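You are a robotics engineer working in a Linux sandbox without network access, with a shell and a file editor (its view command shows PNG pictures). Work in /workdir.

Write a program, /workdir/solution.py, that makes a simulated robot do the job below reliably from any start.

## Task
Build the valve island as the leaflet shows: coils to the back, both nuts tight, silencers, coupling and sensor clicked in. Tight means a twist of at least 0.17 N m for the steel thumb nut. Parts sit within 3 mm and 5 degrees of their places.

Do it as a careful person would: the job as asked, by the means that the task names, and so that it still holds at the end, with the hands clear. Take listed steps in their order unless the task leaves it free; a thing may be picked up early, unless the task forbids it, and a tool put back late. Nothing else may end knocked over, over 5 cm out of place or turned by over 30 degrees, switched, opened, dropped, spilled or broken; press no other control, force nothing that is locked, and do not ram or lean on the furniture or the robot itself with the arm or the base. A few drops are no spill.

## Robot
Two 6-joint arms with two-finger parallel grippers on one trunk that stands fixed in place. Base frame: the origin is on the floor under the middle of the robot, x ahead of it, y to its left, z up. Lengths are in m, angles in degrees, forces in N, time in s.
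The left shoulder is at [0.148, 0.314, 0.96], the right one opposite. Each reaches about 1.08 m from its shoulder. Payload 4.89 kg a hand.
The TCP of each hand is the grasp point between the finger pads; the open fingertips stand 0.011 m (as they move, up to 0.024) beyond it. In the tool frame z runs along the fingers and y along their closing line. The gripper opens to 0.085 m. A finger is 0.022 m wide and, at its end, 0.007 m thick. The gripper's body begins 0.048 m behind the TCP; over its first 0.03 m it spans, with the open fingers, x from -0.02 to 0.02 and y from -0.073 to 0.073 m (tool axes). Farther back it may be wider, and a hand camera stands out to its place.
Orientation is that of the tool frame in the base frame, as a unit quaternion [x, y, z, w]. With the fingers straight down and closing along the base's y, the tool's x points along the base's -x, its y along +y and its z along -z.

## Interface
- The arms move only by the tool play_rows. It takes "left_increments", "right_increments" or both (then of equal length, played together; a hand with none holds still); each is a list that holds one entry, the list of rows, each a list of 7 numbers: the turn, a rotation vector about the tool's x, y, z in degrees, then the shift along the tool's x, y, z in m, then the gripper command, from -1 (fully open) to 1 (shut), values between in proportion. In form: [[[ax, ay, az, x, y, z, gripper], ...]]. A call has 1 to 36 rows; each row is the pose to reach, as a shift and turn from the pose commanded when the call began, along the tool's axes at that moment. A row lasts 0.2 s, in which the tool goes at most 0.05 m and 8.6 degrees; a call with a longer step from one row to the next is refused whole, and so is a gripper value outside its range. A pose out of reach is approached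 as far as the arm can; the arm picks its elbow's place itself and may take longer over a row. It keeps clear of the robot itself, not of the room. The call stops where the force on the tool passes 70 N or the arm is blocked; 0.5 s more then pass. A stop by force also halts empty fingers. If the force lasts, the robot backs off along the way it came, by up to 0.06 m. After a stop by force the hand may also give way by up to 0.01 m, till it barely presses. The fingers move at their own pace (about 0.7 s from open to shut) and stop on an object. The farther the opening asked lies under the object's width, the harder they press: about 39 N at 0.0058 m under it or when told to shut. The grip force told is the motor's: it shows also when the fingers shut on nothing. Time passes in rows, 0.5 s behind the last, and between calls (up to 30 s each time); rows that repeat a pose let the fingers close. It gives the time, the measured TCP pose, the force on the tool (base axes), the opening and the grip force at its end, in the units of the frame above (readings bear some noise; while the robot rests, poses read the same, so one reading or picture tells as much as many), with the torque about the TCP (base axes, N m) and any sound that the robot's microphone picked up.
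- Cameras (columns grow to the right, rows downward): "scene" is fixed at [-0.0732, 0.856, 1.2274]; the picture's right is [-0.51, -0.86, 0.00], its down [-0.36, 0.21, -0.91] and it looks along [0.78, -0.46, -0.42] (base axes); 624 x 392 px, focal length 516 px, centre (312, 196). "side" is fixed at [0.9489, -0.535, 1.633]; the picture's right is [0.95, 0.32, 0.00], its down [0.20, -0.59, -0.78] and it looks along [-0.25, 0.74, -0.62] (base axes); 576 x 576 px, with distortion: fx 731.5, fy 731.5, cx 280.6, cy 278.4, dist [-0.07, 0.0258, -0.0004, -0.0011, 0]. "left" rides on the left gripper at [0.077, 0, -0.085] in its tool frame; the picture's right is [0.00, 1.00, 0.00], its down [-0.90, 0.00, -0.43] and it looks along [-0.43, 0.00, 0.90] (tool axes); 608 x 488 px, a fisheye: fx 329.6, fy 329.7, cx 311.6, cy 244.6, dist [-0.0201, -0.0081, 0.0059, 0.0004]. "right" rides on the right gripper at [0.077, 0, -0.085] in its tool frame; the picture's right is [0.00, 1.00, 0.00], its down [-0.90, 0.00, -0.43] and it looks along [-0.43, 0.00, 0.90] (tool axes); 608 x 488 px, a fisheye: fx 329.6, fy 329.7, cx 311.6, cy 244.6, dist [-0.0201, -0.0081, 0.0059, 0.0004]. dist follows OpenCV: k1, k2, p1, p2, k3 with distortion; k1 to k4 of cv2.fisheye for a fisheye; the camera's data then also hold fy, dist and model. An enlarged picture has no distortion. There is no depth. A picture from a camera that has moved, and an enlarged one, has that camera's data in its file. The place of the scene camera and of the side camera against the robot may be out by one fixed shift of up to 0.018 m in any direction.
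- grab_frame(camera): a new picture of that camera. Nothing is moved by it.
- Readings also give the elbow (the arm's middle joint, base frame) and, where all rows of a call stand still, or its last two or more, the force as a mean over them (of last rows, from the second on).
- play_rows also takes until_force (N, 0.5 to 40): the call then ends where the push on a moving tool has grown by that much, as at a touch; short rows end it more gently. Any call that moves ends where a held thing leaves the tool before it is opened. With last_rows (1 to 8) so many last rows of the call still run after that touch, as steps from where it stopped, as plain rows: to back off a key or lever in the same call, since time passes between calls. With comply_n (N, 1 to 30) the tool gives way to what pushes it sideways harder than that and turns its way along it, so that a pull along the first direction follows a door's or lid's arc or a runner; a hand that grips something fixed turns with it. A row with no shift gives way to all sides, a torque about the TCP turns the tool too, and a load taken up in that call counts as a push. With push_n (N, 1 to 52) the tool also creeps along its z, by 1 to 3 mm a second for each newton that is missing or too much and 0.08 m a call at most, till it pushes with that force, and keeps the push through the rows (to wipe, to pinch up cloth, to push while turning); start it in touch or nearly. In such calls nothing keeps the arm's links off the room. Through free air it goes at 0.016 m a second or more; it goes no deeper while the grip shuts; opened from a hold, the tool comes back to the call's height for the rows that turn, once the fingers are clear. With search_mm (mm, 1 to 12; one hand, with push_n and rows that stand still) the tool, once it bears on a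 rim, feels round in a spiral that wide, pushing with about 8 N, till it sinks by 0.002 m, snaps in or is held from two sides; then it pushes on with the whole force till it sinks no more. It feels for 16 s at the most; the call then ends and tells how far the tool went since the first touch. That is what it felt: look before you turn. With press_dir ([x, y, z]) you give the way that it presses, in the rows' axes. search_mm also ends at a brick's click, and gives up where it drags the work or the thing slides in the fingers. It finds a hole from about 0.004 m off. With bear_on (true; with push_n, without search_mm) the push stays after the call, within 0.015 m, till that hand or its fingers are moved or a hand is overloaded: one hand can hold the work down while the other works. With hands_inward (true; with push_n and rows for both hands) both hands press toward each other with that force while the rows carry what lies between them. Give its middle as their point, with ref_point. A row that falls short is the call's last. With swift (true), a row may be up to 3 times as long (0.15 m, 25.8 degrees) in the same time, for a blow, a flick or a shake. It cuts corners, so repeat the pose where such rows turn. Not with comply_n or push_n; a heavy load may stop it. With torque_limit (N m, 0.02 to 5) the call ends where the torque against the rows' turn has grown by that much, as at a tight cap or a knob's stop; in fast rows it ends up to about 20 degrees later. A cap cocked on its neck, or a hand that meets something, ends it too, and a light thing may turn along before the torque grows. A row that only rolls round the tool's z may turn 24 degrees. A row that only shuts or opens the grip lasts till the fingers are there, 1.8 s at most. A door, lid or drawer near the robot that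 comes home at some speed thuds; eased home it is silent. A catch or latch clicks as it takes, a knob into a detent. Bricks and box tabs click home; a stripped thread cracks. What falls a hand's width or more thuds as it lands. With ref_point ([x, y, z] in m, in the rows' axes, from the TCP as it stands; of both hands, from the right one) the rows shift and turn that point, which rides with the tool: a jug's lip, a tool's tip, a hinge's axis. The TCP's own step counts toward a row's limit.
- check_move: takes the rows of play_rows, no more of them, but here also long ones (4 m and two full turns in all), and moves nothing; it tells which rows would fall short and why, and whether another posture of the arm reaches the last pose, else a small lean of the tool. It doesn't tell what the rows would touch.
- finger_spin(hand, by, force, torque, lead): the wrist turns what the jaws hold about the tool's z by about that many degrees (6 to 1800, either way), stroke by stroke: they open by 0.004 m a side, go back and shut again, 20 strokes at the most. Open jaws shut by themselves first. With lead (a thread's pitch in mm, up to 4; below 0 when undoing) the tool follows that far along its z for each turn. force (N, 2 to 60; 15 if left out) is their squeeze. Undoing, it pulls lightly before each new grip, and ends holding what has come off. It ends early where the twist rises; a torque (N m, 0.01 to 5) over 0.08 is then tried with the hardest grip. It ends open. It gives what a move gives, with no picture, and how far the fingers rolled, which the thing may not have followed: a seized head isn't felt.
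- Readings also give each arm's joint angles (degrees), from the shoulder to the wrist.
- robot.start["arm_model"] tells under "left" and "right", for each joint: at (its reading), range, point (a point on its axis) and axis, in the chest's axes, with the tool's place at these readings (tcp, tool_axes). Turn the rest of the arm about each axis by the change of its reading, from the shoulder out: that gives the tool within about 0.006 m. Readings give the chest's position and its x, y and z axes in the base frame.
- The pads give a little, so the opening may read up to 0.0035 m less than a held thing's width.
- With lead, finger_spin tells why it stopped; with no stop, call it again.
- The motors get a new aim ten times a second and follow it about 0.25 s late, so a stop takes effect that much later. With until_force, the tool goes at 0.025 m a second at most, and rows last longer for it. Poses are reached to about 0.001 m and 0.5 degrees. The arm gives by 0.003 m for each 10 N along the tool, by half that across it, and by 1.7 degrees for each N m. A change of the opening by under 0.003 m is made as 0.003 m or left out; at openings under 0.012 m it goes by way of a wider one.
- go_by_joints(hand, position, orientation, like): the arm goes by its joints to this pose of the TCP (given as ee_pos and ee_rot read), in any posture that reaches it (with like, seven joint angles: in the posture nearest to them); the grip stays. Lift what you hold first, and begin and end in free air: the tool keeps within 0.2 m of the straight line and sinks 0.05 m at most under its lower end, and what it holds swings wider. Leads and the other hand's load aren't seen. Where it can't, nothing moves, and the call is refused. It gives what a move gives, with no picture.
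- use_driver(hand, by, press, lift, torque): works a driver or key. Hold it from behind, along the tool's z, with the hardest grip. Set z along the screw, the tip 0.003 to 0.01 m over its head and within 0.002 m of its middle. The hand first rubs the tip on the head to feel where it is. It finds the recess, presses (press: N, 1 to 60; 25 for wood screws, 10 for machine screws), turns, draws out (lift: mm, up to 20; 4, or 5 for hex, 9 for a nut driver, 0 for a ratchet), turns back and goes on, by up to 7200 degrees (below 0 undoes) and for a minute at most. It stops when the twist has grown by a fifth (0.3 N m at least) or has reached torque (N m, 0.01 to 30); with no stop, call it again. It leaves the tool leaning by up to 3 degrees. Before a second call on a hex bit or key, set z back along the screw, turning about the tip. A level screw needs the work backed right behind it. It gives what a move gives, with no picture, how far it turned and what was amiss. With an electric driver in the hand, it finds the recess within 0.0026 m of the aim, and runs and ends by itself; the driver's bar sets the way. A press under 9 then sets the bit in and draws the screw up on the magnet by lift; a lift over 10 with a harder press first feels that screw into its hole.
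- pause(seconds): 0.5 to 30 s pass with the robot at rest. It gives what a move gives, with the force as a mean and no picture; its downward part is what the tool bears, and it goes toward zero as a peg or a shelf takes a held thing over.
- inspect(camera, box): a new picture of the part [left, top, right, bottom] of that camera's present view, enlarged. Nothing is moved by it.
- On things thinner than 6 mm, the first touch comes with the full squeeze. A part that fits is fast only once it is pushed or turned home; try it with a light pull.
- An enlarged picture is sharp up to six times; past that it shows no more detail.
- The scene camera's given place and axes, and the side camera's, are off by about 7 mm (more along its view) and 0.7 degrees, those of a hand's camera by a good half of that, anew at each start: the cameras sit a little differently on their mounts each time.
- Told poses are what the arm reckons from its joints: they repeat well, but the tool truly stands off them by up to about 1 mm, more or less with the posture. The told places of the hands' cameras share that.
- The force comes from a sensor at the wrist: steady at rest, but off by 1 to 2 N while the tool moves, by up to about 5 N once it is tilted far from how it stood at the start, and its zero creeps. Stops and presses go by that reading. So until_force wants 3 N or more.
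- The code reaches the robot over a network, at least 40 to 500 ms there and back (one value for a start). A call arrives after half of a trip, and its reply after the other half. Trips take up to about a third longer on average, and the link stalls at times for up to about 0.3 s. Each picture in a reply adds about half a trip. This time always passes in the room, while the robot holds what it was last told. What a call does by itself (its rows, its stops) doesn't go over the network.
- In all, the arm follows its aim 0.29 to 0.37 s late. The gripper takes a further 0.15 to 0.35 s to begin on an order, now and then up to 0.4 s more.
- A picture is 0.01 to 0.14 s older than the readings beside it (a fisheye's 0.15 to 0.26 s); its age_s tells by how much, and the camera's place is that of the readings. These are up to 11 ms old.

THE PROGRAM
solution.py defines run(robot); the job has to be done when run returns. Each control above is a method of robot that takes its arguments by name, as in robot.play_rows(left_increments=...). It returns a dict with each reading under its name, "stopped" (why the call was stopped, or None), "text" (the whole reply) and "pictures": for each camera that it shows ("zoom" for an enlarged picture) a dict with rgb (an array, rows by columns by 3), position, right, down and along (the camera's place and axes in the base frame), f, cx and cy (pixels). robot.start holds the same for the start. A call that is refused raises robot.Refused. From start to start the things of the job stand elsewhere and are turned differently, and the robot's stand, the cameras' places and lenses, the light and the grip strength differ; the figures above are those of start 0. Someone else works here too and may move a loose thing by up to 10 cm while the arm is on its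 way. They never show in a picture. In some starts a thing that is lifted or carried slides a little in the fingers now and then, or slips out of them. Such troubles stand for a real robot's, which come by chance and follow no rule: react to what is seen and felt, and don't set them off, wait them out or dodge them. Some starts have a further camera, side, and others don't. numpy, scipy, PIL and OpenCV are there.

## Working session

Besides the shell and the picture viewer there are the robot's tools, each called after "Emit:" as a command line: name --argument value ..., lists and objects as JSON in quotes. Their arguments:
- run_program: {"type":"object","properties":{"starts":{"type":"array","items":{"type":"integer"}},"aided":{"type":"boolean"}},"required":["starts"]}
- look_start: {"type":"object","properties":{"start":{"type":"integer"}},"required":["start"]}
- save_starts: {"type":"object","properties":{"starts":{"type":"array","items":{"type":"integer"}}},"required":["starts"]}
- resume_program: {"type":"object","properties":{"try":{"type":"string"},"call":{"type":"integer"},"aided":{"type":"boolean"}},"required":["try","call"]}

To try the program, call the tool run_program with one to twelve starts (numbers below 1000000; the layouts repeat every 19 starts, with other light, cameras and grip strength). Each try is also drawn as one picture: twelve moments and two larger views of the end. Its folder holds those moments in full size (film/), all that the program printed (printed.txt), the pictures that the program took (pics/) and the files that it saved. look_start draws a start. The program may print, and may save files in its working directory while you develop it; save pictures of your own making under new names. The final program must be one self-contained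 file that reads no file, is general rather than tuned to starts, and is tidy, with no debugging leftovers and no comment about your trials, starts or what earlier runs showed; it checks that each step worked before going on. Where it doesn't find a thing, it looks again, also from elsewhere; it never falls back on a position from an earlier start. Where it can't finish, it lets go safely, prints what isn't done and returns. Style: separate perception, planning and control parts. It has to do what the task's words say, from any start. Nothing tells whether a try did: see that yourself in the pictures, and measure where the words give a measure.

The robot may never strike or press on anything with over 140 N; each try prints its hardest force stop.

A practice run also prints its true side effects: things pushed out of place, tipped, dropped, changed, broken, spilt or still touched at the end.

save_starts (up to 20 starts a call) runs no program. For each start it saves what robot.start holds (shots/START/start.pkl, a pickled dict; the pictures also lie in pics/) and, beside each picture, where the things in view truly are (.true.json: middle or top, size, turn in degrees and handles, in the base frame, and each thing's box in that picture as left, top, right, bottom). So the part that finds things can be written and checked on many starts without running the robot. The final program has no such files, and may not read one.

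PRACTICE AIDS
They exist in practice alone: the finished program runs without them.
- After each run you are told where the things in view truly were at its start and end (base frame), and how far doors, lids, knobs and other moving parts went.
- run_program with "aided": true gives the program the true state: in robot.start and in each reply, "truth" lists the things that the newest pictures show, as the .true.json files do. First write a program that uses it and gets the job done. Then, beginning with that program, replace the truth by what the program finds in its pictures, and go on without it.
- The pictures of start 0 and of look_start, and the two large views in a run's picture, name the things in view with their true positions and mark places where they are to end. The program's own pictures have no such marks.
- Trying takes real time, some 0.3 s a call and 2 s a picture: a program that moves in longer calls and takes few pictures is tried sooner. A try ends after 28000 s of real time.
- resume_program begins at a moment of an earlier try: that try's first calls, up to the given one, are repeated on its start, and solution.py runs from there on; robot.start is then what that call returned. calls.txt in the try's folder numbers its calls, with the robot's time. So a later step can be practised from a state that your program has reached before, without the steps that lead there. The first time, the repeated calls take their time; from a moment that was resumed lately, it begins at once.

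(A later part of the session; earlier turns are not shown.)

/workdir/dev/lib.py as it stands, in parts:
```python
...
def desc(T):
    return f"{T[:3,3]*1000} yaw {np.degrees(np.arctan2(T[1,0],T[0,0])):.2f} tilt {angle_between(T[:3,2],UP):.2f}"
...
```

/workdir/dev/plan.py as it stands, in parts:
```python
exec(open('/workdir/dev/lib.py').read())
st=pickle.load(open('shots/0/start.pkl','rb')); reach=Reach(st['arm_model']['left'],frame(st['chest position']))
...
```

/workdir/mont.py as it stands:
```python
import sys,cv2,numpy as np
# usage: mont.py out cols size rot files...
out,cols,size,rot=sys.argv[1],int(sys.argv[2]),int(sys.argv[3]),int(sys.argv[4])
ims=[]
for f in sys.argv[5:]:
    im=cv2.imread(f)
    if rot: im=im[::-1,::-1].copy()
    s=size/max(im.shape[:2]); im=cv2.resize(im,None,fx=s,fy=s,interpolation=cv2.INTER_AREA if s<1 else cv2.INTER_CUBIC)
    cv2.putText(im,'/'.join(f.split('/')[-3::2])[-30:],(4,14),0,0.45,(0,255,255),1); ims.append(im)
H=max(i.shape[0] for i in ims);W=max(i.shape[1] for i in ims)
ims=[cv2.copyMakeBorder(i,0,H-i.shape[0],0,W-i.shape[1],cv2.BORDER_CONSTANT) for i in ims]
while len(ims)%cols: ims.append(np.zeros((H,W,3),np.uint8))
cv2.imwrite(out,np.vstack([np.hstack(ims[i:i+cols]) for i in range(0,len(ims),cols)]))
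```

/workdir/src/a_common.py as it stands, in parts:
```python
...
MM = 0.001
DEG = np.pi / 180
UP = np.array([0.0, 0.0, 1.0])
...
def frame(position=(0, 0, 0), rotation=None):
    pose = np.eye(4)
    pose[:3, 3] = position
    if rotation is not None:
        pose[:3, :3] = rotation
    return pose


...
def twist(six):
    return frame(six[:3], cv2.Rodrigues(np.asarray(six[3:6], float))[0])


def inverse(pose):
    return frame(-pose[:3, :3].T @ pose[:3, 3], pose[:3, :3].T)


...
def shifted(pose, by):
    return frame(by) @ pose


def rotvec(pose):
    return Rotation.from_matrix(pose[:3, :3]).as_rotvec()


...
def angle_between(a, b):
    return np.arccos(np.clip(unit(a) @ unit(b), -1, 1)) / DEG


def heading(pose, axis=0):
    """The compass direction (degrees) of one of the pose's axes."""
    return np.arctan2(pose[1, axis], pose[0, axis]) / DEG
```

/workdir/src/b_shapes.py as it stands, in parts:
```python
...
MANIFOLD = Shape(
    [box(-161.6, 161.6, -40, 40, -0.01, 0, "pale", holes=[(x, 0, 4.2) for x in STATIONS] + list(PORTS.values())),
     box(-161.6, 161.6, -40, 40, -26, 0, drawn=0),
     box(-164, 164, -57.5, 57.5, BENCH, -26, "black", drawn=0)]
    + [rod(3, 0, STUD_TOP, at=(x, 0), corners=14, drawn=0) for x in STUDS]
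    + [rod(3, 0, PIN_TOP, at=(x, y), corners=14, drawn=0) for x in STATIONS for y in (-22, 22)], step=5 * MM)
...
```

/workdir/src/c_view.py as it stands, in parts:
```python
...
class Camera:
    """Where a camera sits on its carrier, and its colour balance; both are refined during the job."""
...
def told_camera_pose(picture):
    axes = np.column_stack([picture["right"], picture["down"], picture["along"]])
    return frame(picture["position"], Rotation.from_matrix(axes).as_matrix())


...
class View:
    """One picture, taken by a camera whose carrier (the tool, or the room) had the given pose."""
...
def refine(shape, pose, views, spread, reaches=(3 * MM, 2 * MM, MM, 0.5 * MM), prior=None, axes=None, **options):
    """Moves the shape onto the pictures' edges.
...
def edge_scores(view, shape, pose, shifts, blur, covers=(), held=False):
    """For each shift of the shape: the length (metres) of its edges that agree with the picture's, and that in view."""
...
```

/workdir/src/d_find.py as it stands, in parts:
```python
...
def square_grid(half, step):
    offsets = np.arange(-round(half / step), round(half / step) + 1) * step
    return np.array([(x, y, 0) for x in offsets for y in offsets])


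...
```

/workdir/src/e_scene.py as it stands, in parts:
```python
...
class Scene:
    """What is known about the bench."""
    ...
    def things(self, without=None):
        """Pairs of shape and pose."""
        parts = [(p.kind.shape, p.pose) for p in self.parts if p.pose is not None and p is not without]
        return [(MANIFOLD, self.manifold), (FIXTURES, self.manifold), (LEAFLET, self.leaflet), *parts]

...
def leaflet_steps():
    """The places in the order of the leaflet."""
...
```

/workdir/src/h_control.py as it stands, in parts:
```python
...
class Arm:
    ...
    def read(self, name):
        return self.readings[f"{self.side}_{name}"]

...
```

```bash
cd /workdir && grep -v "until_force" runs/010_start0/dbg.txt | sed -n '/== sensor/,$p' | cut -c1-330; echo; grep -E "^==|in hand|down|close" runs/010_start3/dbg.txt | cut -c1-150
```

```text
== sensor  call 189 t 426 cpu 51
close sensor 0.86 s0.86 c0.85 [613.8 799.5 718.9] yaw -47.3 tilt 0.1 was [613.1 799.4 718.7] yaw -48.8 tilt 0.0 ERR [ 0.21  0.92 -1.13] tyaw -134.0 ttilt 0
plan cost 0.3 w21 [ 0.  0. 48.] yaw -150.0 tilt 180.0 True
at False [-0.08  0.5   0.6 ] 0.1830116568484931 [0.1, -0.2, 0.5]
shut 20.7 38.5 [0.0, 0.1, 0.5] [0.01 0.47 0.5 ]
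lifted 20.7 [-0.2, -0.9, -0.6]
in hand 0.86 s0.86 c0.92 [-0.18  0.11  0.25] [-0.89 -0.41 -0.02] ERR [-0.45  0.86 -1.29] tyaw -42.0 ttilt 0
manifold s0.87 seen 0.14 [ 0.32  0.71 -0.26] [-0.05  0.   -0.03]
over [ 0.29  0.04 19.05] 0.3069630441633708 [-0.7, -0.6, 0.1]
down True [0.69 0.14 2.45] 0.24433868784405477 [-0.4, 0.0, 1.7]
   #203 play_rows {'push_n': 30} ->  {'heard': 'snap'}
pressed [0.19 0.24 1.15] [-7.7, -3.6, 28.2]
placed 0.82 [-0.04  0.29  1.93] ERR [-0.23  0.38 -1.48] tyaw -42.0 ttilt 0
== coupling  call 206 t 464 cpu 53
close coupling 0.91 s0.91 c1.00 [637.9 439.5 720. ] yaw -46.4 tilt 0.0 was [637.9 438.5 719.5] yaw -44.1 tilt 0.1 ERR [-1.1   1.03 -0.05] tyaw 138.0 ttilt 0
plan cost 0.2 w19 [ 0.   0.  45.1] yaw -75.0 tilt 180.0 True
at False [ 0.65 -0.31 -1.04] 0.5071141419451154 [-0.1, -0.7, 0.0]
shut 18.5 39.0 [-0.3, -0.7, -0.1] [ 0.56 -0.26 -1.14]
lifted 18.5 [0.1, -0.6, -0.5]
in hand 0.83 s0.83 c0.85 [-0.16 -0.17 -0.07] [ 0.36 -0.15 -0.  ] ERR [-0.56  1.23  0.29] tyaw 109.0 ttilt 0
manifold s0.46 seen 0.13 [ 0.16 -0.59 -0.07] [ 0.01 -0.01  0.07]
over [-0.96  0.28 18.53] 0.11432736968496718 [-0.3, 0.0, 0.4]
down True [ 0.04 -0.22 13.13] 0.11432736968496718 [-0.6, 0.0, 0.6]
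pressed [ 3.44  1.88 10.13] [7.1, 1.3, 28.2]
placed 0.30 [0.47 0.35 0.72] ERR [-11.51 -18.15  -4.48] tyaw 107.0 ttilt 90
== hold-down bar  call 223 t 500 cpu 55
close hold-down bar 0.99 s0.99 c1.00 [725.2 626.6 718.6] yaw -41.3 tilt 0.2 was [725.1 626.7 718.4] yaw -41.3 tilt 0.2 ERR [ 0.4  -0.15 -1.39] tyaw -41.0 ttilt 0
plan cost 0.6 w18 [-22.6   0.   29.3] yaw 180.0 tilt 170.0 True
at False [ 0.33  0.34 -0.6 ] 0.2712207539740116 [-0.1, 0.3, -0.2]
shut 17.9 39.1 [-0.4, 0.0, 0.4] [ 0.25  0.26 -0.69]
lifted 17.9 [-0.1, 0.1, -1.3]
in hand 0.76 s0.90 c1.00 [0.4  0.75 0.12] [-0.15  0.01  0.01] ERR [ 0.68  1.51 -1.48] tyaw -45.0 ttilt 0
manifold s0.97 seen 0.20 [-0.    0.24  0.02] [ 0.   -0.01 -0.09]
over [-0.35 -0.12 31.81] 0.2318150929044746 [-0.3, 0.3, -0.6]
down False [-0.15 -0.42 -0.59] 0.32000778231322674 [0.2, 0.0, 2.0]
placed 0.89 [ 0.14 -0.08 -0.85] ERR [ 0.17  0.51 -0.48] tyaw -45.0 ttilt 0
== left nut  call 239 t 534 cpu 57
close thumb nut 0.93 s0.93 c1.00 [833.5 184.2 719.4] yaw -45.4 tilt 0.0 was [832.8 184.2 718.9] yaw -43.8 tilt 0.0 ERR [ 0.98  1.19 -0.63] tyaw -105.0 ttilt 0
plan cost 0.3 w24 [ 0.   0.  27.9] yaw 180.0 tilt 180.0 True
at False [ 0.12 -0.06 -0.58] 0.2758860436088642 [-0.1, -0.3, 0.7]
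shut 24.9 38.9 [0.0, -0.6, 1.2] [ 0.05  0.01 -0.68]
lifted 24.9 [0.4, -0.2, -0.6]
in hand 0.89 s0.89 c1.00 [0.18 0.42 0.14] [ 0.22 -0.04  0.03] ERR [-0.35  0.89 -0.4 ] tyaw -15.0 ttilt 1
manifold s1.00 seen 0.04 [-0.17  0.23  0.01] [0.01 0.   0.02]
over [-0.58 -0.08 22.77] 0.24307513781259982 [0.2, -0.1, -0.3]
down True [0.62 0.42 6.17] 0.10698483115265262 [-0.7, -0.2, 1.2]
   #253 finger_spin {'hand': 'left', 'by': 1800, 'force': 15, 'torque': 0.25, 'lead': 1.0} ->  {'fingers rolled': 1070.0, 'strokes': 7}
spin [ 0.02 -0.78  3.57] 0.0381 [-0.3, -0.5, 0.8] [0.07, -0.05, 0.0]
   #254 finger_spin {'hand': 'left', 'by': 1800, 'force': 15, 'torque': 0.25, 'lead': 1.0} ->  {'fingers rolled': 900.0, 'strokes': 6}
spin [0.52 0.22 1.87] 0.0381 [-0.4, 0.3, 0.5] [-0.03, -0.06, 0.0]
   #255 finger_spin {'hand': 'left', 'by': 1800, 'force': 15, 'torque': 0.25, 'lead': 1.0} ->  {'fingers rolled': 649.0, 'strokes': 6}
spin [0.32 0.22 0.57] 0.0372 [-0.3, 0.1, 0.5] [0.0, -0.06, 0.0]
placed 0.92 [ 0.03 -0.03  0.18] ERR [-0.35  0.35  0.52] tyaw -131.0 ttilt 0
== right nut  call 258 t 761 cpu 59
close thumb nut 0.91 s0.91 c1.00 [722.9 290.5 719.8] yaw -30.4 tilt 0.0 was [722.3 290.5 719.4] yaw -37.1 tilt 0.0 ERR [ 0.98  0.23 -0.25] tyaw 180.0 ttilt 0
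plan cost 0.3 w24 [ 0.   0.  27.9] yaw 165.0 tilt 180.0 True
at False [-0.    0.04  0.21] 0.3735245661977418 [-0.2, -0.2, 0.5]
shut 24.099999999999998 38.7 [-0.3, -0.5, 1.1] [ 0.07 -0.03  0.11]
lifted 24.099999999999998 [-0.2, -0.6, 0.0]
in hand 0.89 s0.89 c1.00 [ 0.2   0.38 -0.05] [0.24 0.21 0.02] ERR [0.24 0.77 0.  ] tyaw -105.0 ttilt 1
manifold s0.88 seen 0.09 [ 0.6  -0.21  0.08] [-0.02 -0.01  0.06]
over [ 0.35  0.19 22.2 ] 0.15861089465043138 [-0.2, -0.1, 0.5]
down True [ 0.15 -0.01 12.3 ] 0.15861089465043138 [-0.2, -0.5, 1.3]
   #272 finger_spin {'hand': 'left', 'by': 1800, 'force': 15, 'torque': 0.25, 'lead': 1.0} ->  {'fingers rolled': 1070.0, 'strokes': 7}
spin [-0.45 -0.41 15.6 ] 0.0364 [0.2, -0.3, 0.7] [0.05, 0.03, 0.0]
   #273 finger_spin {'hand': 'left', 'by': 1800, 'force': 15, 'torque': 0.25, 'lead': 1.0} ->  {'fingers rolled': 900.0, 'strokes': 6}
spin [-0.45 -1.21 19.7 ] 0.0372 [-0.2, -0.2, 0.9] [0.03, -0.04, 0.0]
   #274 finger_spin {'hand': 'left', 'by': 1800, 'force': 15, 'torque': 0.25, 'lead': 1.0} -> the grip shut on nothing {'fingers rolled': 360.0, 'strokes': 3}
spin [-0.05 -1.51 24.  ] 0.0 [-0.3, -0.2, 1.2] [0.06, -0.03, 0.0]
placed 0.37 [-0.2  -0.04 -0.83] ERR [ -0.72   0.67 -12.48] tyaw 86.0 ttilt 4

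== gasket 1  call 27 t 50 cpu 37
close gasket 1.00 s1.00 c1.00 [494.7 532.5 718.9] yaw 128.5 tilt 0.1 was [494.6 533.  719.6] yaw 128.5 tilt 0.1 ERR [ 0.89  0.12 -1.14] tyaw -51.0 tti
in hand 0.00 s0.00 c0.00 [-0. -0.  0.] [-0. -0. -0.] ERR [ 0.51  0.05 -1.54] tyaw -45.0 ttilt 0
down True [ 0.35  0.07 -0.31] 0.09282211817043932 [0.2, -0.3, 1.2]
== gasket 2  call 43 t 115 cpu 39
close gasket 0.98 s0.98 c0.99 [529.7 463.2 722.2] yaw -48.1 tilt 1.5 was [529.2 463.8 722.1] yaw -48.1 tilt 1.5 ERR [ 1.14 -0.06 -0.81] tyaw -48.0 tti
in hand 0.00 s0.00 c0.00 [ 0. -0. -0.] [-0.  0.  0.] ERR [ 0.93 -0.46 -0.71] tyaw -45.0 ttilt 1
down False [0.19 0.13 0.77] 0.3345094880889982 [0.3, -2.9, 4.4]
== gasket 3  call 59 t 148 cpu 40
close gasket 0.91 s0.91 c0.99 [586.8 430.3 722. ] yaw -44.0 tilt 0.1 was [586.3 430.9 721.9] yaw -43.8 tilt 0.0 ERR [ 1.03  0.08 -0.96] tyaw -44.0 tti
in hand 0.00 s0.00 c0.00 [0. 0. 0.] [ 0. -0.  0.] ERR [ 1.26 -0.08 -1.17] tyaw -45.0 ttilt 0
down False [ 0.57 -0.   -0.73] 0.27421677378685183 [-0.4, -0.6, 1.6]
== gasket 4  call 75 t 180 cpu 41
close gasket 1.00 s1.00 c1.00 [627.  367.8 732.2] yaw -45.2 tilt 0.6 was [626.5 367.2 733.1] yaw -45.6 tilt 2.6 ERR [ 0.87  0.54 -1.81] tyaw -45.0 tti
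in hand 0.00 s0.00 c0.00 [0. 0. 0.] [-0.  0. -0.] ERR [-0.6   0.47 -1.38] tyaw -45.0 ttilt 1
down False [ 0.24  0.13 -0.17] 0.04513730315618837 [-2.3, 0.5, 6.0]
== blue valve  call 91 t 214 cpu 44
close blue valve 0.41 s0.56 c0.52 [882.1 306.7 719.7] yaw 120.4 tilt 0.3 was [882.2 306.1 718.3] yaw 120.3 tilt 0.2 ERR [ 67.26 -31.59   0.06] tyaw 10
in hand 0.00 s0.00 c0.00 [-0.  0. -0.] [-0. -0. -0.] ERR [-279.81  -10.5    60.74] tyaw 107.0 ttilt 0
down False [ 0.29  0.1  -2.22] 0.06608176081843073 [-0.1, -1.0, -0.5]
== red valve  call 107 t 250 cpu 45
close red valve 0.75 s0.75 c0.97 [468.9 630.5 719.2] yaw -114.0 tilt 0.1 was [468.5 630.6 719.6] yaw -114.7 tilt 0.1 ERR [ 1.18  0.79 -0.49] tyaw -114
in hand 0.00 s0.00 c0.00 [0. 0. 0.] [-0. -0. -0.] ERR [ 0.28  1.26 -0.11] tyaw -45.0 ttilt 0
down True [ 0.4   0.02 -0.71] 0.2840493366678299 [-1.8, 0.7, 0.1]
== yellow valve  call 123 t 286 cpu 47
close yellow valve 0.69 s0.69 c0.95 [727.6 290.5 719.6] yaw 84.1 tilt 0.1 was [726.7 291.1 719.8] yaw 83.8 tilt 0.1 ERR [ 1.34  0.57 -0.09] tyaw 84.0 
in hand 0.00 s0.00 c0.00 [ 0. -0.  0.] [-0.  0. -0.] ERR [ 1.56 -0.99 -0.41] tyaw -45.0 ttilt 0
down False [ 0.8  -0.25  0.17] 0.21117258919998644 [-2.3, -1.9, 4.2]
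== green valve  call 139 t 322 cpu 48
close green valve 0.86 s0.86 c0.97 [560.6 342.  719.1] yaw 55.8 tilt 0.4 was [560.3 340.9 719.6] yaw 55.8 tilt 0.2 ERR [-0.34  0.09 -0.57] tyaw 56.0 t
in hand 0.00 s0.00 c0.00 [-0.  0.  0.] [ 0. -0.  0.] ERR [ 0.63  0.08 -1.33] tyaw -45.0 ttilt 0
down False [ 0.35 -0.36 -0.56] 0.38650835264651273 [0.4, 0.3, 3.7]
== back silencer  call 156 t 362 cpu 49
close silencer 0.98 s0.98 c0.97 [847.5 203.7 718.8] yaw -47.3 tilt 0.0 was [846.8 202.6 717.4] yaw -45.7 tilt 0.0 ERR [ 0.52  1.52 -1.18] tyaw 127.0 t
in hand 0.00 s0.00 c0.00 [-0.  0.  0.] [-0. -0. -0.] ERR [ 0.85  1.57 -1.48] tyaw 99.0 ttilt 0
down True [ 0.25 -0.09  1.43] 0.19469486365069802 [0.1, -0.8, 0.8]
== front silencer  call 173 t 398 cpu 51
close silencer 0.99 s0.99 c0.98 [775.7 238.5 719.5] yaw -45.6 tilt 0.0 was [775.  238.3 717.5] yaw -45.0 tilt 0.0 ERR [ 0.88  0.16 -0.49] tyaw 108.0 t
in hand 0.00 s0.00 c0.00 [0. 0. 0.] [0. 0. 0.] ERR [ 1.15  0.23 -0.49] tyaw 79.0 ttilt 0
down True [ 0.36 -0.38  1.75] 0.179257936771606 [-1.0, -0.5, 0.9]
== sensor  call 190 t 432 cpu 52
close sensor 0.92 s0.92 c0.94 [823.1 466.2 719.3] yaw -48.7 tilt 0.1 was [822.4 466.  719.1] yaw -48.5 tilt 0.0 ERR [ 0.6   0.86 -0.7 ] tyaw 14.0 ttil
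in hand 0.00 s0.00 c0.00 [-0. -0.  0.] [-0.  0.  0.] ERR [ 0.22  0.86 -0.8 ] tyaw 48.0 ttilt 0
down True [0.18 0.65 1.93] 0.2750853780679321 [-1.0, -0.4, 1.8]
== coupling  call 207 t 470 cpu 54
close coupling 0.94 s0.94 c1.00 [401.8 527.4 719.8] yaw -44.6 tilt 0.0 was [401.4 526.8 719.5] yaw -44.1 tilt 0.0 ERR [ 0.25  0.83 -0.23] tyaw -103.0 
in hand 0.00 s0.00 c0.00 [-0. -0.  0.] [ 0. -0.  0.] ERR [-0.96  0.77 -0.64] tyaw -133.0 ttilt 0
down True [ 0.73  0.45 12.85] 0.4006884322343124 [-0.5, 0.1, 1.5]
== hold-down bar  call 224 t 503 cpu 56
close hold-down bar 0.97 s0.97 c1.00 [762.6 584.9 719. ] yaw -45.1 tilt 0.1 was [763.2 585.8 718.2] yaw -45.1 tilt 0.0 ERR [ 1.19 -0.4  -1.04] tyaw -4
in hand 0.00 s0.00 c0.00 [-0.  0.  0.] [-0.  0. -0.] ERR [ 1.67  0.16 -0.85] tyaw -45.0 ttilt 0
down False [ 0.38 -0.34 -0.67] 0.2299568173739114 [-2.3, 0.4, 3.2]
== left nut  call 240 t 539 cpu 58
close thumb nut 0.81 s0.81 c1.00 [693.8 389.3 719.1] yaw -37.5 tilt 0.0 was [693.5 389.1 718.5] yaw -41.5 tilt 0.0 ERR [ 0.31  0.79 -0.86] tyaw -98.0 
in hand 0.00 s0.00 c0.00 [0. 0. 0.] [ 0. -0.  0.] ERR [-0.26  0.74 -1.36] tyaw -105.0 ttilt 0
down True [-0.38  0.42  5.7 ] 0.11080036518515415 [-1.8, 0.1, 1.0]
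== right nut  call 259 t 767 cpu 59
close thumb nut 0.92 s0.92 c1.00 [623.6 289.8 718.9] yaw -44.2 tilt 0.0 was [623.  290.7 719.1] yaw -43.5 tilt 0.0 ERR [ 1.31 -0.44 -1.12] tyaw 76.0 t
in hand 0.00 s0.00 c0.00 [ 0. -0.  0.] [-0.  0. -0.] ERR [ 0.9   0.61 -1.12] tyaw 165.0 ttilt 1
down True [ 0.01 -0.35  5.07] 0.2198147576786001 [-1.0, 0.2, 1.1]
```

View /workdir/runs/010_start0/film.png

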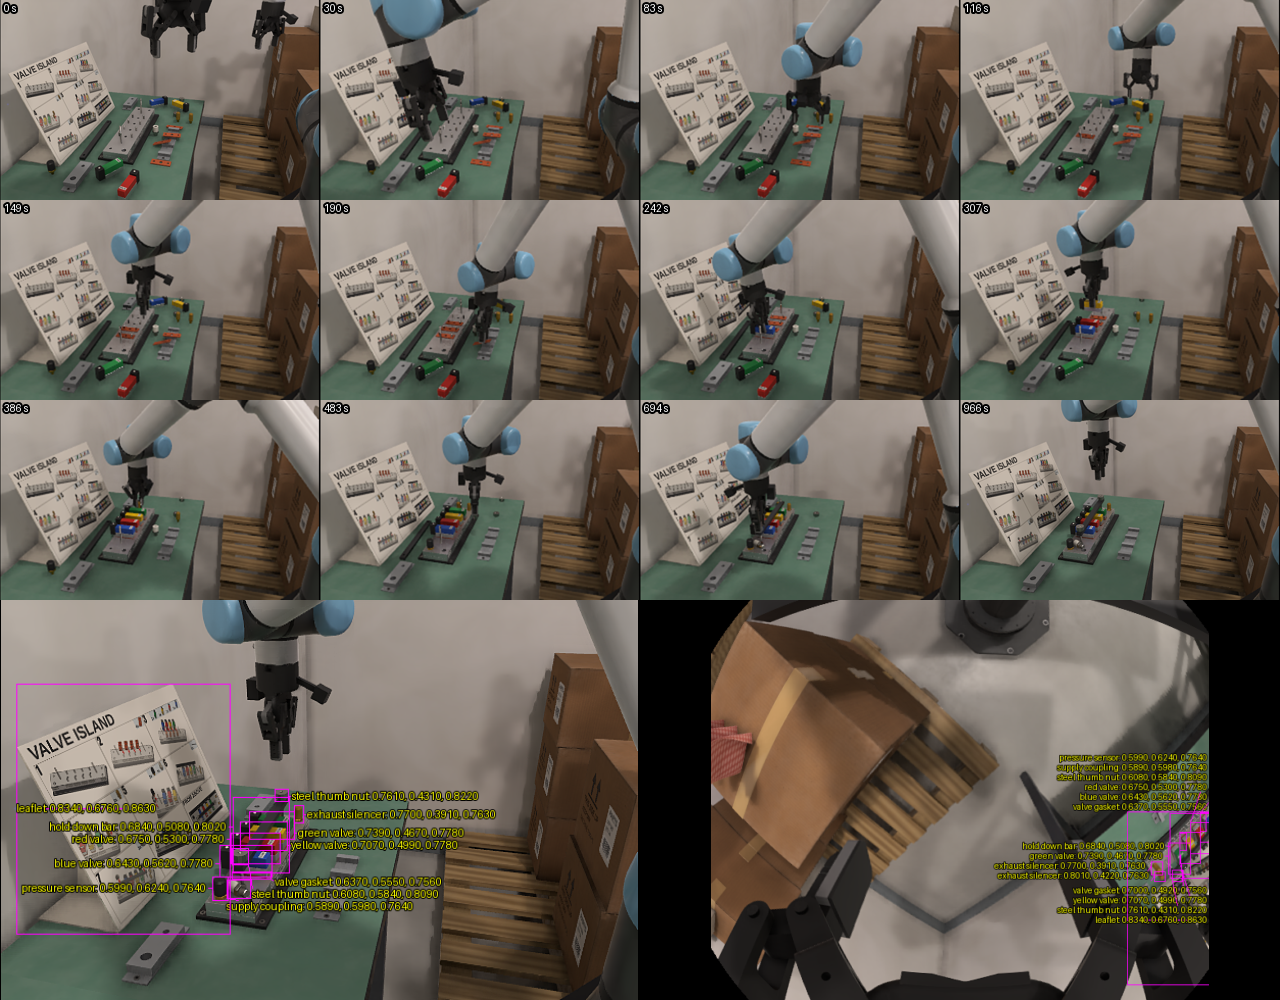

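```bash
cd /workdir && python3 mont.py tmp/m.jpg 4 450 0 runs/010_start0/k05[6-9]*.jpg runs/010_start0/k060*.jpg runs/010_start0/k068* runs/010_start0/k070*  runs/010_start0/k073* && python3 - <<'E'
import pickle
for d in ('runs/010_start0','runs/010_start3'):
  L=pickle.load(open(d+'/log.pkl','rb'))
  for i,(n,k,r) in enumerate(L):
    if n=='finger_spin': print(i,[l for l in r['text'].split('\n') if not l.startswith(('right','left_j','left_el','chest','left_ee_rot','left j','left_force','left_grip','left_open'))])
E
```

```text
253 ['time_s: 629.2', 'left_ee_pos: [0.6078, 0.5834, 0.8335]', 'left_mean force: [-0.77, -0.63, 0.8]', 'left_ft_torque: [0.07, -0.05, 0.0]', 'fingers rolled: 1070.0', 'strokes: 7']
254 ['time_s: 693.5', 'left_ee_pos: [0.6083, 0.5844, 0.8318]', 'left_mean force: [-0.4, 0.13, 0.57]', 'left_ft_torque: [-0.03, -0.06, 0.0]', 'fingers rolled: 900.0', 'strokes: 6']
255 ['time_s: 756.6', 'left_ee_pos: [0.6081, 0.5844, 0.8305]', 'left_mean force: [-0.32, -0.04, 0.45]', 'left_ft_torque: [0.0, -0.06, 0.0]', 'fingers rolled: 649.0', 'strokes: 6']
272 ['time_s: 854.4', 'left_ee_pos: [0.761, 0.4314, 0.845]', 'left_mean force: [0.26, -0.43, 0.88]', 'left_ft_torque: [0.05, 0.03, 0.0]', 'fingers rolled: 1070.0', 'strokes: 7']
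273 ['time_s: 917.9', 'left_ee_pos: [0.761, 0.4306, 0.8491]', 'left_mean force: [-0.2, -0.61, 1.02]', 'left_ft_torque: [0.03, -0.04, 0.0]', 'fingers rolled: 900.0', 'strokes: 6']
274 ['time_s: 961.2', 'left_ee_pos: [0.7614, 0.4303, 0.8534]', 'left_mean force: [-0.5, -0.4, 1.37]', 'left_ft_torque: [0.06, -0.03, 0.0]', 'fingers rolled: 360.0', 'strokes: 3', 'stopped: the grip shut on nothing']
254 ['time_s: 634.2', 'left_ee_pos: [0.6082, 0.5846, 0.8335]', 'left_mean force: [-0.8, 0.31, 0.17]', 'left_ft_torque: [-0.01, -0.1, 0.02]', 'fingers rolled: 1050.0', 'strokes: 7']
255 ['time_s: 698.2', 'left_ee_pos: [0.6079, 0.5841, 0.8322]', 'left_mean force: [-1.44, 0.54, 0.32]', 'left_ft_torque: [-0.09, -0.18, 0.0]', 'fingers rolled: 900.0', 'strokes: 6']
256 ['time_s: 763.1', 'left_ee_pos: [0.6081, 0.5844, 0.8309]', 'left_mean force: [-1.05, 0.51, 0.68]', 'left_ft_torque: [-0.08, -0.17, 0.01]', 'fingers rolled: 900.0', 'strokes: 6']
273 ['time_s: 869.1', 'left_ee_pos: [0.7609, 0.4313, 0.8336]', 'left_mean force: [-1.2, 0.65, 0.31]', 'left_ft_torque: [-0.1, -0.13, 0.01]', 'fingers rolled: 691.0', 'strokes: 8', 'stopped: the twist at the wrist rose to the torque asked for']
274 ['time_s: 882.2', 'left_ee_pos: [0.761, 0.4313, 0.8336]', 'left_mean force: [-0.94, 0.64, -0.12]', 'left_ft_torque: [-0.08, -0.1, 0.0]', 'fingers rolled: 0.0', 'strokes: 2', 'stopped: the twist at the wrist rose to the torque asked for']
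275 ['time_s: 895.0', 'left_ee_pos: [0.761, 0.4314, 0.8337]', 'left_mean force: [-0.79, 0.54, 0.21]', 'left_ft_torque: [-0.07, -0.09, 0.01]', 'fingers rolled: 0.0', 'strokes: 2', 'stopped: the twist at the wrist rose to the torque asked for']
```

View /workdir/tmp/m.jpg

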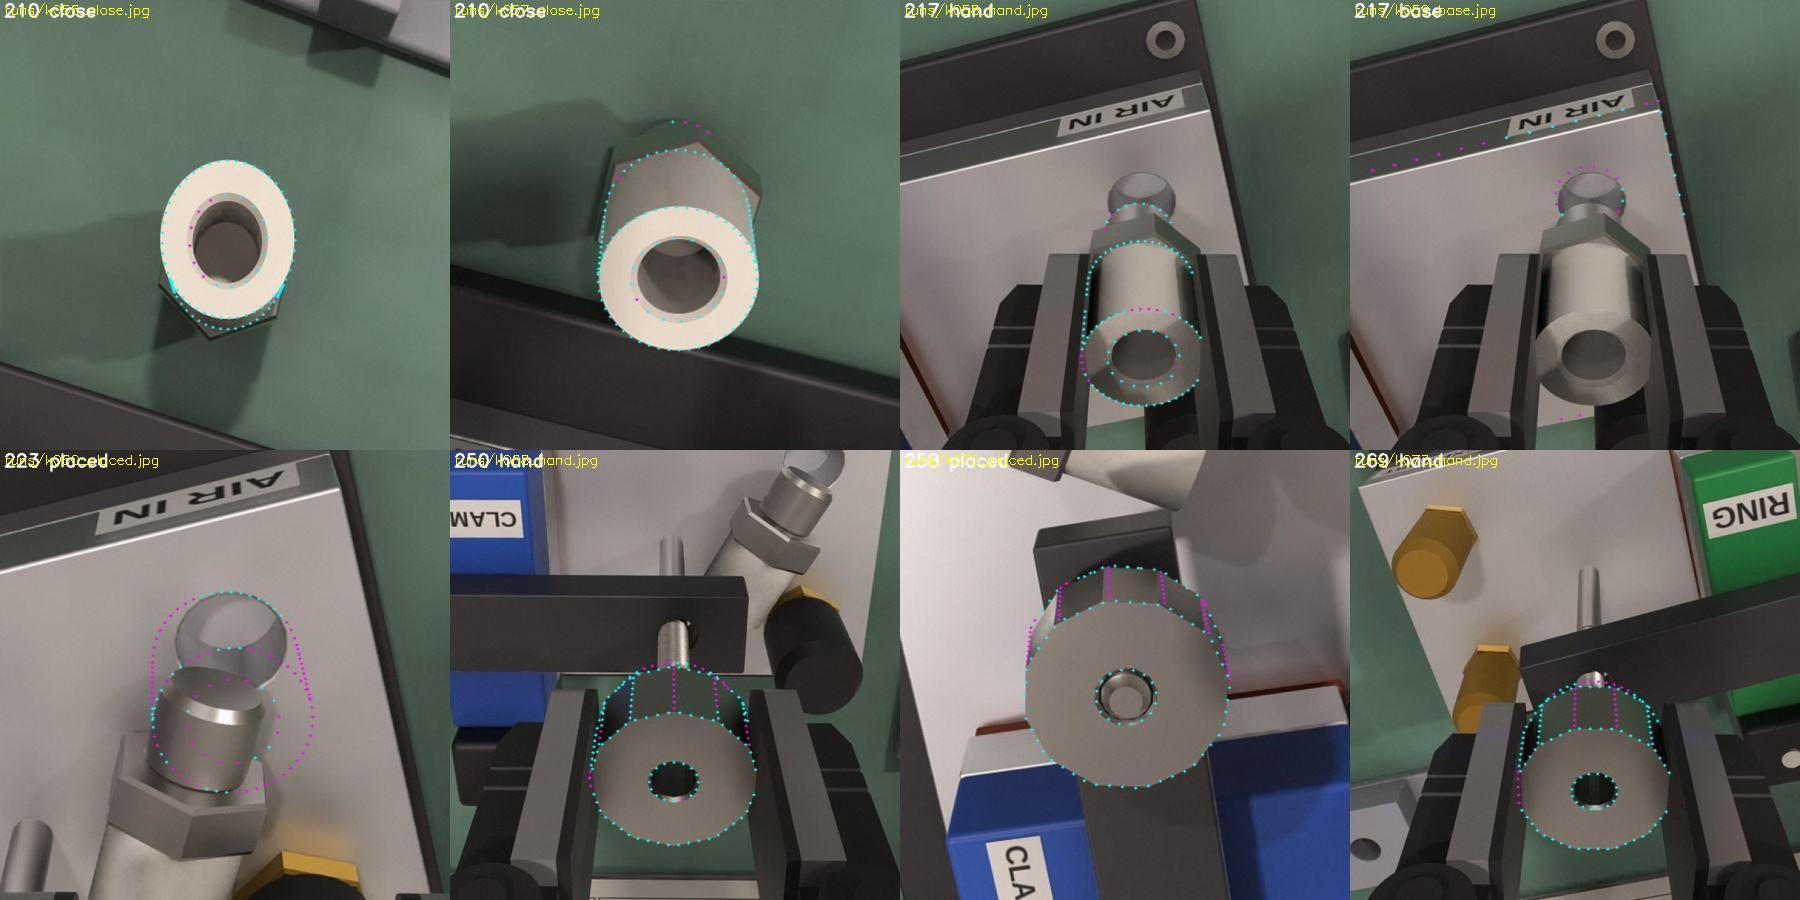

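```bash
cd /workdir && ls runs/010_start0/pics | head -8 && cat >> dev/lib.py <<'E'
class Log:
    def __init__(s,d):
        s.d=d; s.L=pickle.load(open(d+'/log.pkl','rb')); s.S=pickle.load(open(d+'/snap.pkl','rb')); s0=list(s.S.values())[0]
        s.cam=Camera(s0['mount']); s.cam.gains=s0['gains']; s.told=s0['told']; s.M=s0['M']; s.leaf=s0['L']
        s.files={}
        for f in glob.glob(d+'/pics/*.png'):
            s.files.setdefault(None,[]).append(f)
        s._sum=None
    def readings(s,i):
        while not(isinstance(s.L[i][2],dict) and 'left_ee_pos' in s.L[i][2]): i-=1
        return s.L[i][2]
    def picture(s,i):
        if s._sum is None: s._sum={int(cv2.imread(f).astype(np.int64).sum()):f for f in s.files[None]}
        p=dict(list(s.L[i][2]['pictures'].values())[0]); p['rgb']=cv2.imread(s._sum[p['rgb']])[...,::-1].copy(); return p
    def view(s,i):
        p=s.picture(i); r=s.readings(i); ax=told_camera_pose(p)@inverse(s.told)
        return View(p,s.cam,frame(r['left_ee_pos'],ax[:3,:3]),r['left_opening'])
    def scene(s,name):
        q=s.S[name]; sc=Scene(q['M'],q['L']); pl={p.name:p for p in leaflet_steps()}
        for p,(pose,n) in zip(sc.parts,q['parts']): p.pose,p.place=pose,pl.get(n)
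        return sc
    def calls(s,name,what='inspect'):
        names=list(s.S); k=names.index(name); end=s.S[names[k+1]]['call'] if k+1<len(names) else len(s.L)-1
        return [i for i in range(s.S[name]['call']+1,end+1) if s.L[i][0]==what]
E
cat > dev/t9.py <<'E'
exec(open('/workdir/dev/lib.py').read())
for d in sys.argv[1:]:
    g=Log(d); ims=[]
    print(d,desc(g.M), (inverse(g.told)@g.cam.mount)[:3,3]*1000)
    for pl in leaflet_steps():
        v=g.view(g.calls(pl.name)[2]); sc=g.scene(pl.name); goal=g.M@pl.pose
        covers=[(pl.kind.shape,shifted(goal,UP*(pl.entry+12)*MM))]+sc.things()[3:]
        shifts=square_grid(4*MM,0.5*MM)
        m=edge_scores(v,MANIFOLD,g.M,shifts,0.7*MM,covers=covers)[0]; P=shifted(g.M,shifts[m.argmax()])
        f=refine(MANIFOLD,P,[v],(1,1,.5,.2,.2,.3),(MM,.7*MM,.5*MM),covers=covers)
        mv=(f.pose@inverse(g.M)@goal-goal)[:3,3]*1000
        print(f'{pl.name:15} s{f.support:.2f} seen{f.seen:.2f} coarse',shifts[m.argmax()]@g.M[:3,:3]*1000,'M',mv@g.M[:3,:3],'tool',mv@v.carrier[:3,:3],'face %.0f lean %.0f age %.2f'%(heading(inverse(g.M)@v.carrier),angle_between(v.carrier[:3,2],-UP),v.picture['age_s']))
E
python3 dev/t9.py runs/010_start0 runs/010_start3
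```

```text
000_left.json
000_left.png
000_right.json
000_right.png
000_scene.json
000_scene.png
000_side.json
000_side.png
runs/010_start0 [684.48 508.24 753.52] yaw -44.92 tilt 0.00 [-2.76 -0.26 13.48]
gasket 1        s1.00 seen0.18 coarse [0.71 0.71 0.  ] M [ 1.47  0.59 -0.55] tool [-1.47  0.59  0.55] face -180 lean 0 age 0.19
gasket 2        s1.00 seen0.19 coarse [1.42 0.71 0.  ] M [ 1.45  0.38 -0.32] tool [-1.44  0.38  0.33] face 180 lean 0 age 0.19
gasket 3        s1.00 seen0.02 coarse [-1.41  0.    0.  ] M [-0.47  0.27  0.12] tool [-0.27  0.47 -0.12] face -90 lean 0 age 0.18
gasket 4        s0.90 seen0.11 coarse [1.42 0.71 0.  ] M [ 1.42  0.89 -0.03] tool [-0.82 -1.42  0.34] face -90 lean 21 age 0.17
blue valve      s1.00 seen0.09 coarse [0. 0. 0.] M [-0.2   0.14 -0.05] tool [-0.15  0.19  0.03] face -89 lean 10 age 0.17
red valve       s1.00 seen0.02 coarse [1.77 0.35 0.  ] M [1.77 0.36 0.  ] tool [-0.36 -1.77  0.  ] face -90 lean 0 age 0.19
yellow valve    s0.83 seen0.11 coarse [ 0.71 -0.71  0.  ] M [ 0.71 -0.74 -0.03] tool [-0.74  0.71  0.03] face 90 lean 0 age 0.18
green valve     s1.00 seen0.06 coarse [-0.35  0.35  0.  ] M [-0.04  0.09 -0.06] tool [-0.1   0.04  0.04] face -90 lean 10 age 0.18
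back silencer   s1.00 seen0.17 coarse [ 0.35 -0.35  0.  ] M [ 0.74  0.36 -0.24] tool [-0.78 -0.27  0.24] face -135 lean 0 age 0.18
front silencer  s0.97 seen0.08 coarse [0. 0. 0.] M [0.79 0.27 0.16] tool [-0.83  0.06 -0.17] face -165 lean 1 age 0.17
sensor          s0.93 seen0.14 coarse [-1.06  0.36  0.  ] M [-0.82  0.43 -0.48] tool [-0.78  0.5   0.49] face -60 lean 1 age 0.17
coupling        s0.98 seen0.13 coarse [-0.35  1.06  0.  ] M [-0.18  1.14 -0.05] tool [-1.06  0.46  0.06] face -105 lean 1 age 0.17
hold-down bar   s0.91 seen0.21 coarse [4.6  0.35 0.  ] M [4.59 0.26 0.03] tool [-4.53  0.26  0.78] face 180 lean 10 age 0.18
left nut        s1.00 seen0.04 coarse [-0.35 -0.35  0.  ] M [-0.25 -0.24  0.01] tool [ 0.24  0.25 -0.01] face -90 lean 1 age 0.17
right nut       s0.88 seen0.09 coarse [0.71 0.71 0.  ] M [ 0.34  0.69 -0.08] tool [-0.75 -0.16  0.08] face -105 lean 0 age 0.18
runs/010_start3 [684.72 507.89 753.77] yaw -45.16 tilt 0.00 [ 1.26 -3.27 -5.55]
gasket 1        s1.00 seen0.17 coarse [ 1.06 -0.35  0.  ] M [ 1.11 -0.77 -0.57] tool [-1.11 -0.77  0.58] face -180 lean 0 age 0.17
gasket 2        s1.00 seen0.17 coarse [ 1.06 -0.35  0.  ] M [ 0.97 -0.66 -0.43] tool [-0.96 -0.67  0.45] face -180 lean 1 age 0.18
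gasket 3        s1.00 seen0.14 coarse [ 1.42 -0.7   0.  ] M [ 1.16 -0.54 -0.34] tool [-1.17 -0.55  0.33] face -180 lean 0 age 0.18
gasket 4        s0.00 seen0.06 coarse [-0.71  2.12  0.  ] M [-0.71  2.12  0.  ] tool [-1.99  0.71 -0.72] face -90 lean 20 age 0.17
blue valve      s0.98 seen0.16 coarse [-0.35 -0.35  0.  ] M [-0.5  -0.8  -0.28] tool [-0.84 -0.5   0.13] face 90 lean 10 age 0.19
red valve       s1.00 seen0.02 coarse [2.83 0.01 0.  ] M [2.83 0.03 0.01] tool [-0.02 -2.83 -0.02] face -90 lean 0 age 0.17
yellow valve    s1.00 seen0.10 coarse [-3.18 -0.36  0.  ] M [-3.18 -0.62 -0.07] tool [-0.62 -3.18  0.03] face 90 lean 1 age 0.19
green valve     s1.00 seen0.05 coarse [0. 0. 0.] M [0.26 0.02 0.01] tool [-0.02 -0.26 -0.01] face -90 lean 10 age 0.18
back silencer   s1.00 seen0.14 coarse [0.71 0.   0.  ] M [ 0.77  0.63 -0.18] tool [-0.93 -0.35  0.18] face -120 lean 0 age 0.19
front silencer  s1.00 seen0.08 coarse [ 0.35 -0.35  0.  ] M [ 0.94 -0.06  0.11] tool [-0.89 -0.29 -0.11] face -165 lean 0 age 0.19
sensor          s0.98 seen0.10 coarse [-0.35 -0.35  0.  ] M [-0.31  0.06 -0.2 ] tool [-0.14  0.29  0.19] face -75 lean 0 age 0.16
coupling        s0.99 seen0.14 coarse [0. 0. 0.] M [ 0.22 -0.03 -0.05] tool [-0.03 -0.22  0.05] face -105 lean 1 age 0.17
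hold-down bar   s1.00 seen0.23 coarse [ 1.06 -0.35  0.  ] M [ 0.7  -0.43  0.14] tool [-0.66 -0.43 -0.26] face 180 lean 10 age 0.17
left nut        s1.00 seen0.09 coarse [0.35 0.35 0.  ] M [ 0.12  0.33 -0.11] tool [-0.35 -0.03  0.11] face -105 lean 0 age 0.18
right nut       s1.00 seen0.12 coarse [0.35 0.35 0.  ] M [ 0.37  0.51 -0.15] tool [-0.63 -0.06  0.15] face -120 lean 0 age 0.18
```

```bash
cd /workdir && cat > dev/t10.py <<'E'
exec(open('/workdir/dev/lib.py').read())
L=pickle.load(open(sys.argv[1]+'/log.pkl','rb'))
P=lambda r:frame(r['left_ee_pos'],Rotation.from_quat(r['left_ee_rot']).as_matrix())
C=P(L[0][2])
for i,(n,k,r) in enumerate(L[:int(sys.argv[2])]):
    if n=='play_rows' and 'left_increments' in k:
        row=np.array(k['left_increments'][0][-1]); C=C@twist(np.r_[row[3:6],row[:3]*DEG])
        m=P(r); print(i,len(k['left_increments'][0]),'move',np.round(np.linalg.norm(row[3:6])*1000),'e',(m-C)[:3,3]*1000,rotvec(m@inverse(C))/DEG,bool(r['stopped']),r['time_s'])
        if r['stopped']: C=m
E
python3 dev/t10.py runs/010_start0 75
```

```text
2 12 move 290.0 e [-0.26 -0.58 -0.09] [ 0.19 -0.17  0.13] False 7.4
4 16 move 53.0 e [ 0.15 -0.39 -0.08] [-0.17 -0.07  0.16] False 12.6
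6 16 move 71.0 e [ 0.11 -0.21  0.04] [-0.25  0.12  0.  ] False 17.3
8 16 move 70.0 e [ 0.2  -0.09 -0.14] [ 0.07  0.16 -0.1 ] False 21.9
10 16 move 121.0 e [ 0.11 -0.28 -0.24] [0.05 0.19 0.24] False 26.5
12 11 move 303.0 e [ 0.05 -0.53  0.37] [0.01 0.22 0.  ] False 30.4
14 8 move 184.0 e [-0.01 -0.22 -0.29] [-0.05  0.08 -0.16] False 33.0
16 8 move 197.0 e [ 0.46 -0.93  0.11] [-0.01 -0.03  0.15] False 35.8
18 8 move 199.0 e [-0.07 -0.3  -0.43] [0.16 0.16 0.09] False 38.4
20 8 move 194.0 e [-0.36 -0.5  -0.24] [-0.14  0.08 -0.04] False 41.1
22 8 move 167.0 e [-0.16 -0.42 -0.1 ] [-0.02  0.05 -0.18] False 43.8
24 9 move 200.0 e [ 0.08 -0.02 -0.44] [-0.19  0.07 -0.09] False 46.6
26 8 move 200.0 e [ 0.14  0.04 -0.07] [ 0.15  0.03 -0.1 ] False 49.3
28 16 move 142.0 e [-0.03  0.03 -0.08] [ 0.16 -0.29  0.24] False 83.2
30 6 move 96.0 e [-0.17 -0.12  0.08] [-0.08 -0.    0.07] False 85.5
32 4 move 1.0 e [-0.08 -0.66 -0.01] [-0.03  0.11 -0.19] False 87.7
33 20 move 70.0 e [ 0.06 -0.42 -0.2 ] [ 0.02  0.22 -0.35] False 92.5
34 3 move 0.0 e [-0.04 -0.52  0.2 ] [ 0.02  0.22 -0.24] False 94.5
35 7 move 70.0 e [-0.07 -0.65 -0.4 ] [ 0.02  0.22 -0.24] False 96.8
36 14 move 155.0 e [-0.03 -0.54 -0.52] [-0.17  0.05 -0.2 ] False 100.4
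37 4 move 30.0 e [-0.41 -0.4   0.21] [-0.06 -0.26 -0.15] False 102.0
39 4 move 7.0 e [ 0.05 -0.18 -0.11] [-0.05 -0.23  0.09] False 104.4
40 16 move 22.0 e [0.56 0.04 1.77] [ 0.17 -0.29 -0.12] False 108.4
41 3 move 0.0 e [0.46 0.04 1.87] [ 0.06 -0.25 -0.12] False 110.7
42 7 move 70.0 e [-0.09 -0.67 -0.53] [ 0.06 -0.25 -0.12] False 112.9
44 11 move 298.0 e [ 0.29 -0.36 -0.45] [ 0.2  -0.12 -0.15] False 116.3
46 6 move 96.0 e [-0.06 -0.2  -0.7 ] [ 0.2  -0.06 -0.02] False 118.6
48 4 move 5.0 e [-0.24 -0.16  0.  ] [-0.11  0.3   0.14] False 120.8
49 20 move 71.0 e [ 0.12 -0.68 -0.66] [ 0.   -0.01  0.01] False 125.6
50 3 move 0.0 e [-0.18 -0.48  0.74] [-0.1   0.04  0.02] False 128.0
51 7 move 70.0 e [-0.24  0.24 -0.16] [-0.1   0.04  0.02] False 130.2
52 8 move 178.0 e [-0.07 -0.39 -0.68] [-0.01  0.02 -0.01] False 132.7
53 4 move 30.0 e [ 0.04 -0.58 -0.08] [ 0.09  0.   -0.05] False 134.3
55 4 move 7.0 e [-0.39 -0.06 -0.68] [0.   0.13 0.1 ] False 136.6
56 16 move 21.0 e [0.24 0.26 1.21] [0.03 0.23 0.25] False 140.6
57 3 move 0.0 e [ 0.34  0.06 -0.89] [0.03 0.23 0.25] False 142.5
58 7 move 70.0 e [ 0.11 -0.35 -0.36] [0.03 0.23 0.25] False 144.8
60 17 move 53.0 e [-0.06 -0.07 -0.75] [ 0.11 -0.1   0.09] False 149.5
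62 6 move 96.0 e [-0.51  0.03 -0.76] [-0.16  0.04 -0.06] False 151.7
64 4 move 1.0 e [-0.04 -0.29  0.03] [-0.11 -0.19 -0.06] False 153.8
65 20 move 71.0 e [ 0.43 -0.38 -0.98] [ 0.31  0.13 -0.07] False 158.6
66 3 move 0.0 e [ 0.43 -0.38 -0.78] [ 0.31  0.13 -0.07] False 160.4
67 7 move 70.0 e [-0.71 -0.46 -0.18] [ 0.31  0.13 -0.07] False 162.6
68 7 move 145.0 e [-0.04 -0.3  -0.86] [ 0.23 -0.13  0.03] False 164.9
69 4 move 29.0 e [-0.33 -0.07 -0.87] [ 0.14 -0.39  0.23] False 166.5
71 4 move 6.0 e [ 0.07  0.1  -0.54] [-0.27 -0.14  0.18] False 168.9
72 16 move 22.0 e [0.39 0.15 2.28] [-0.04  0.36  0.13] True 172.9
73 3 move 0.0 e [0. 0. 0.] [ 0.04 -0.11 -0.  ] False 174.7
74 7 move 70.0 e [ 0.14 -0.25 -0.19] [0. 0. 0.] False 176.9
```

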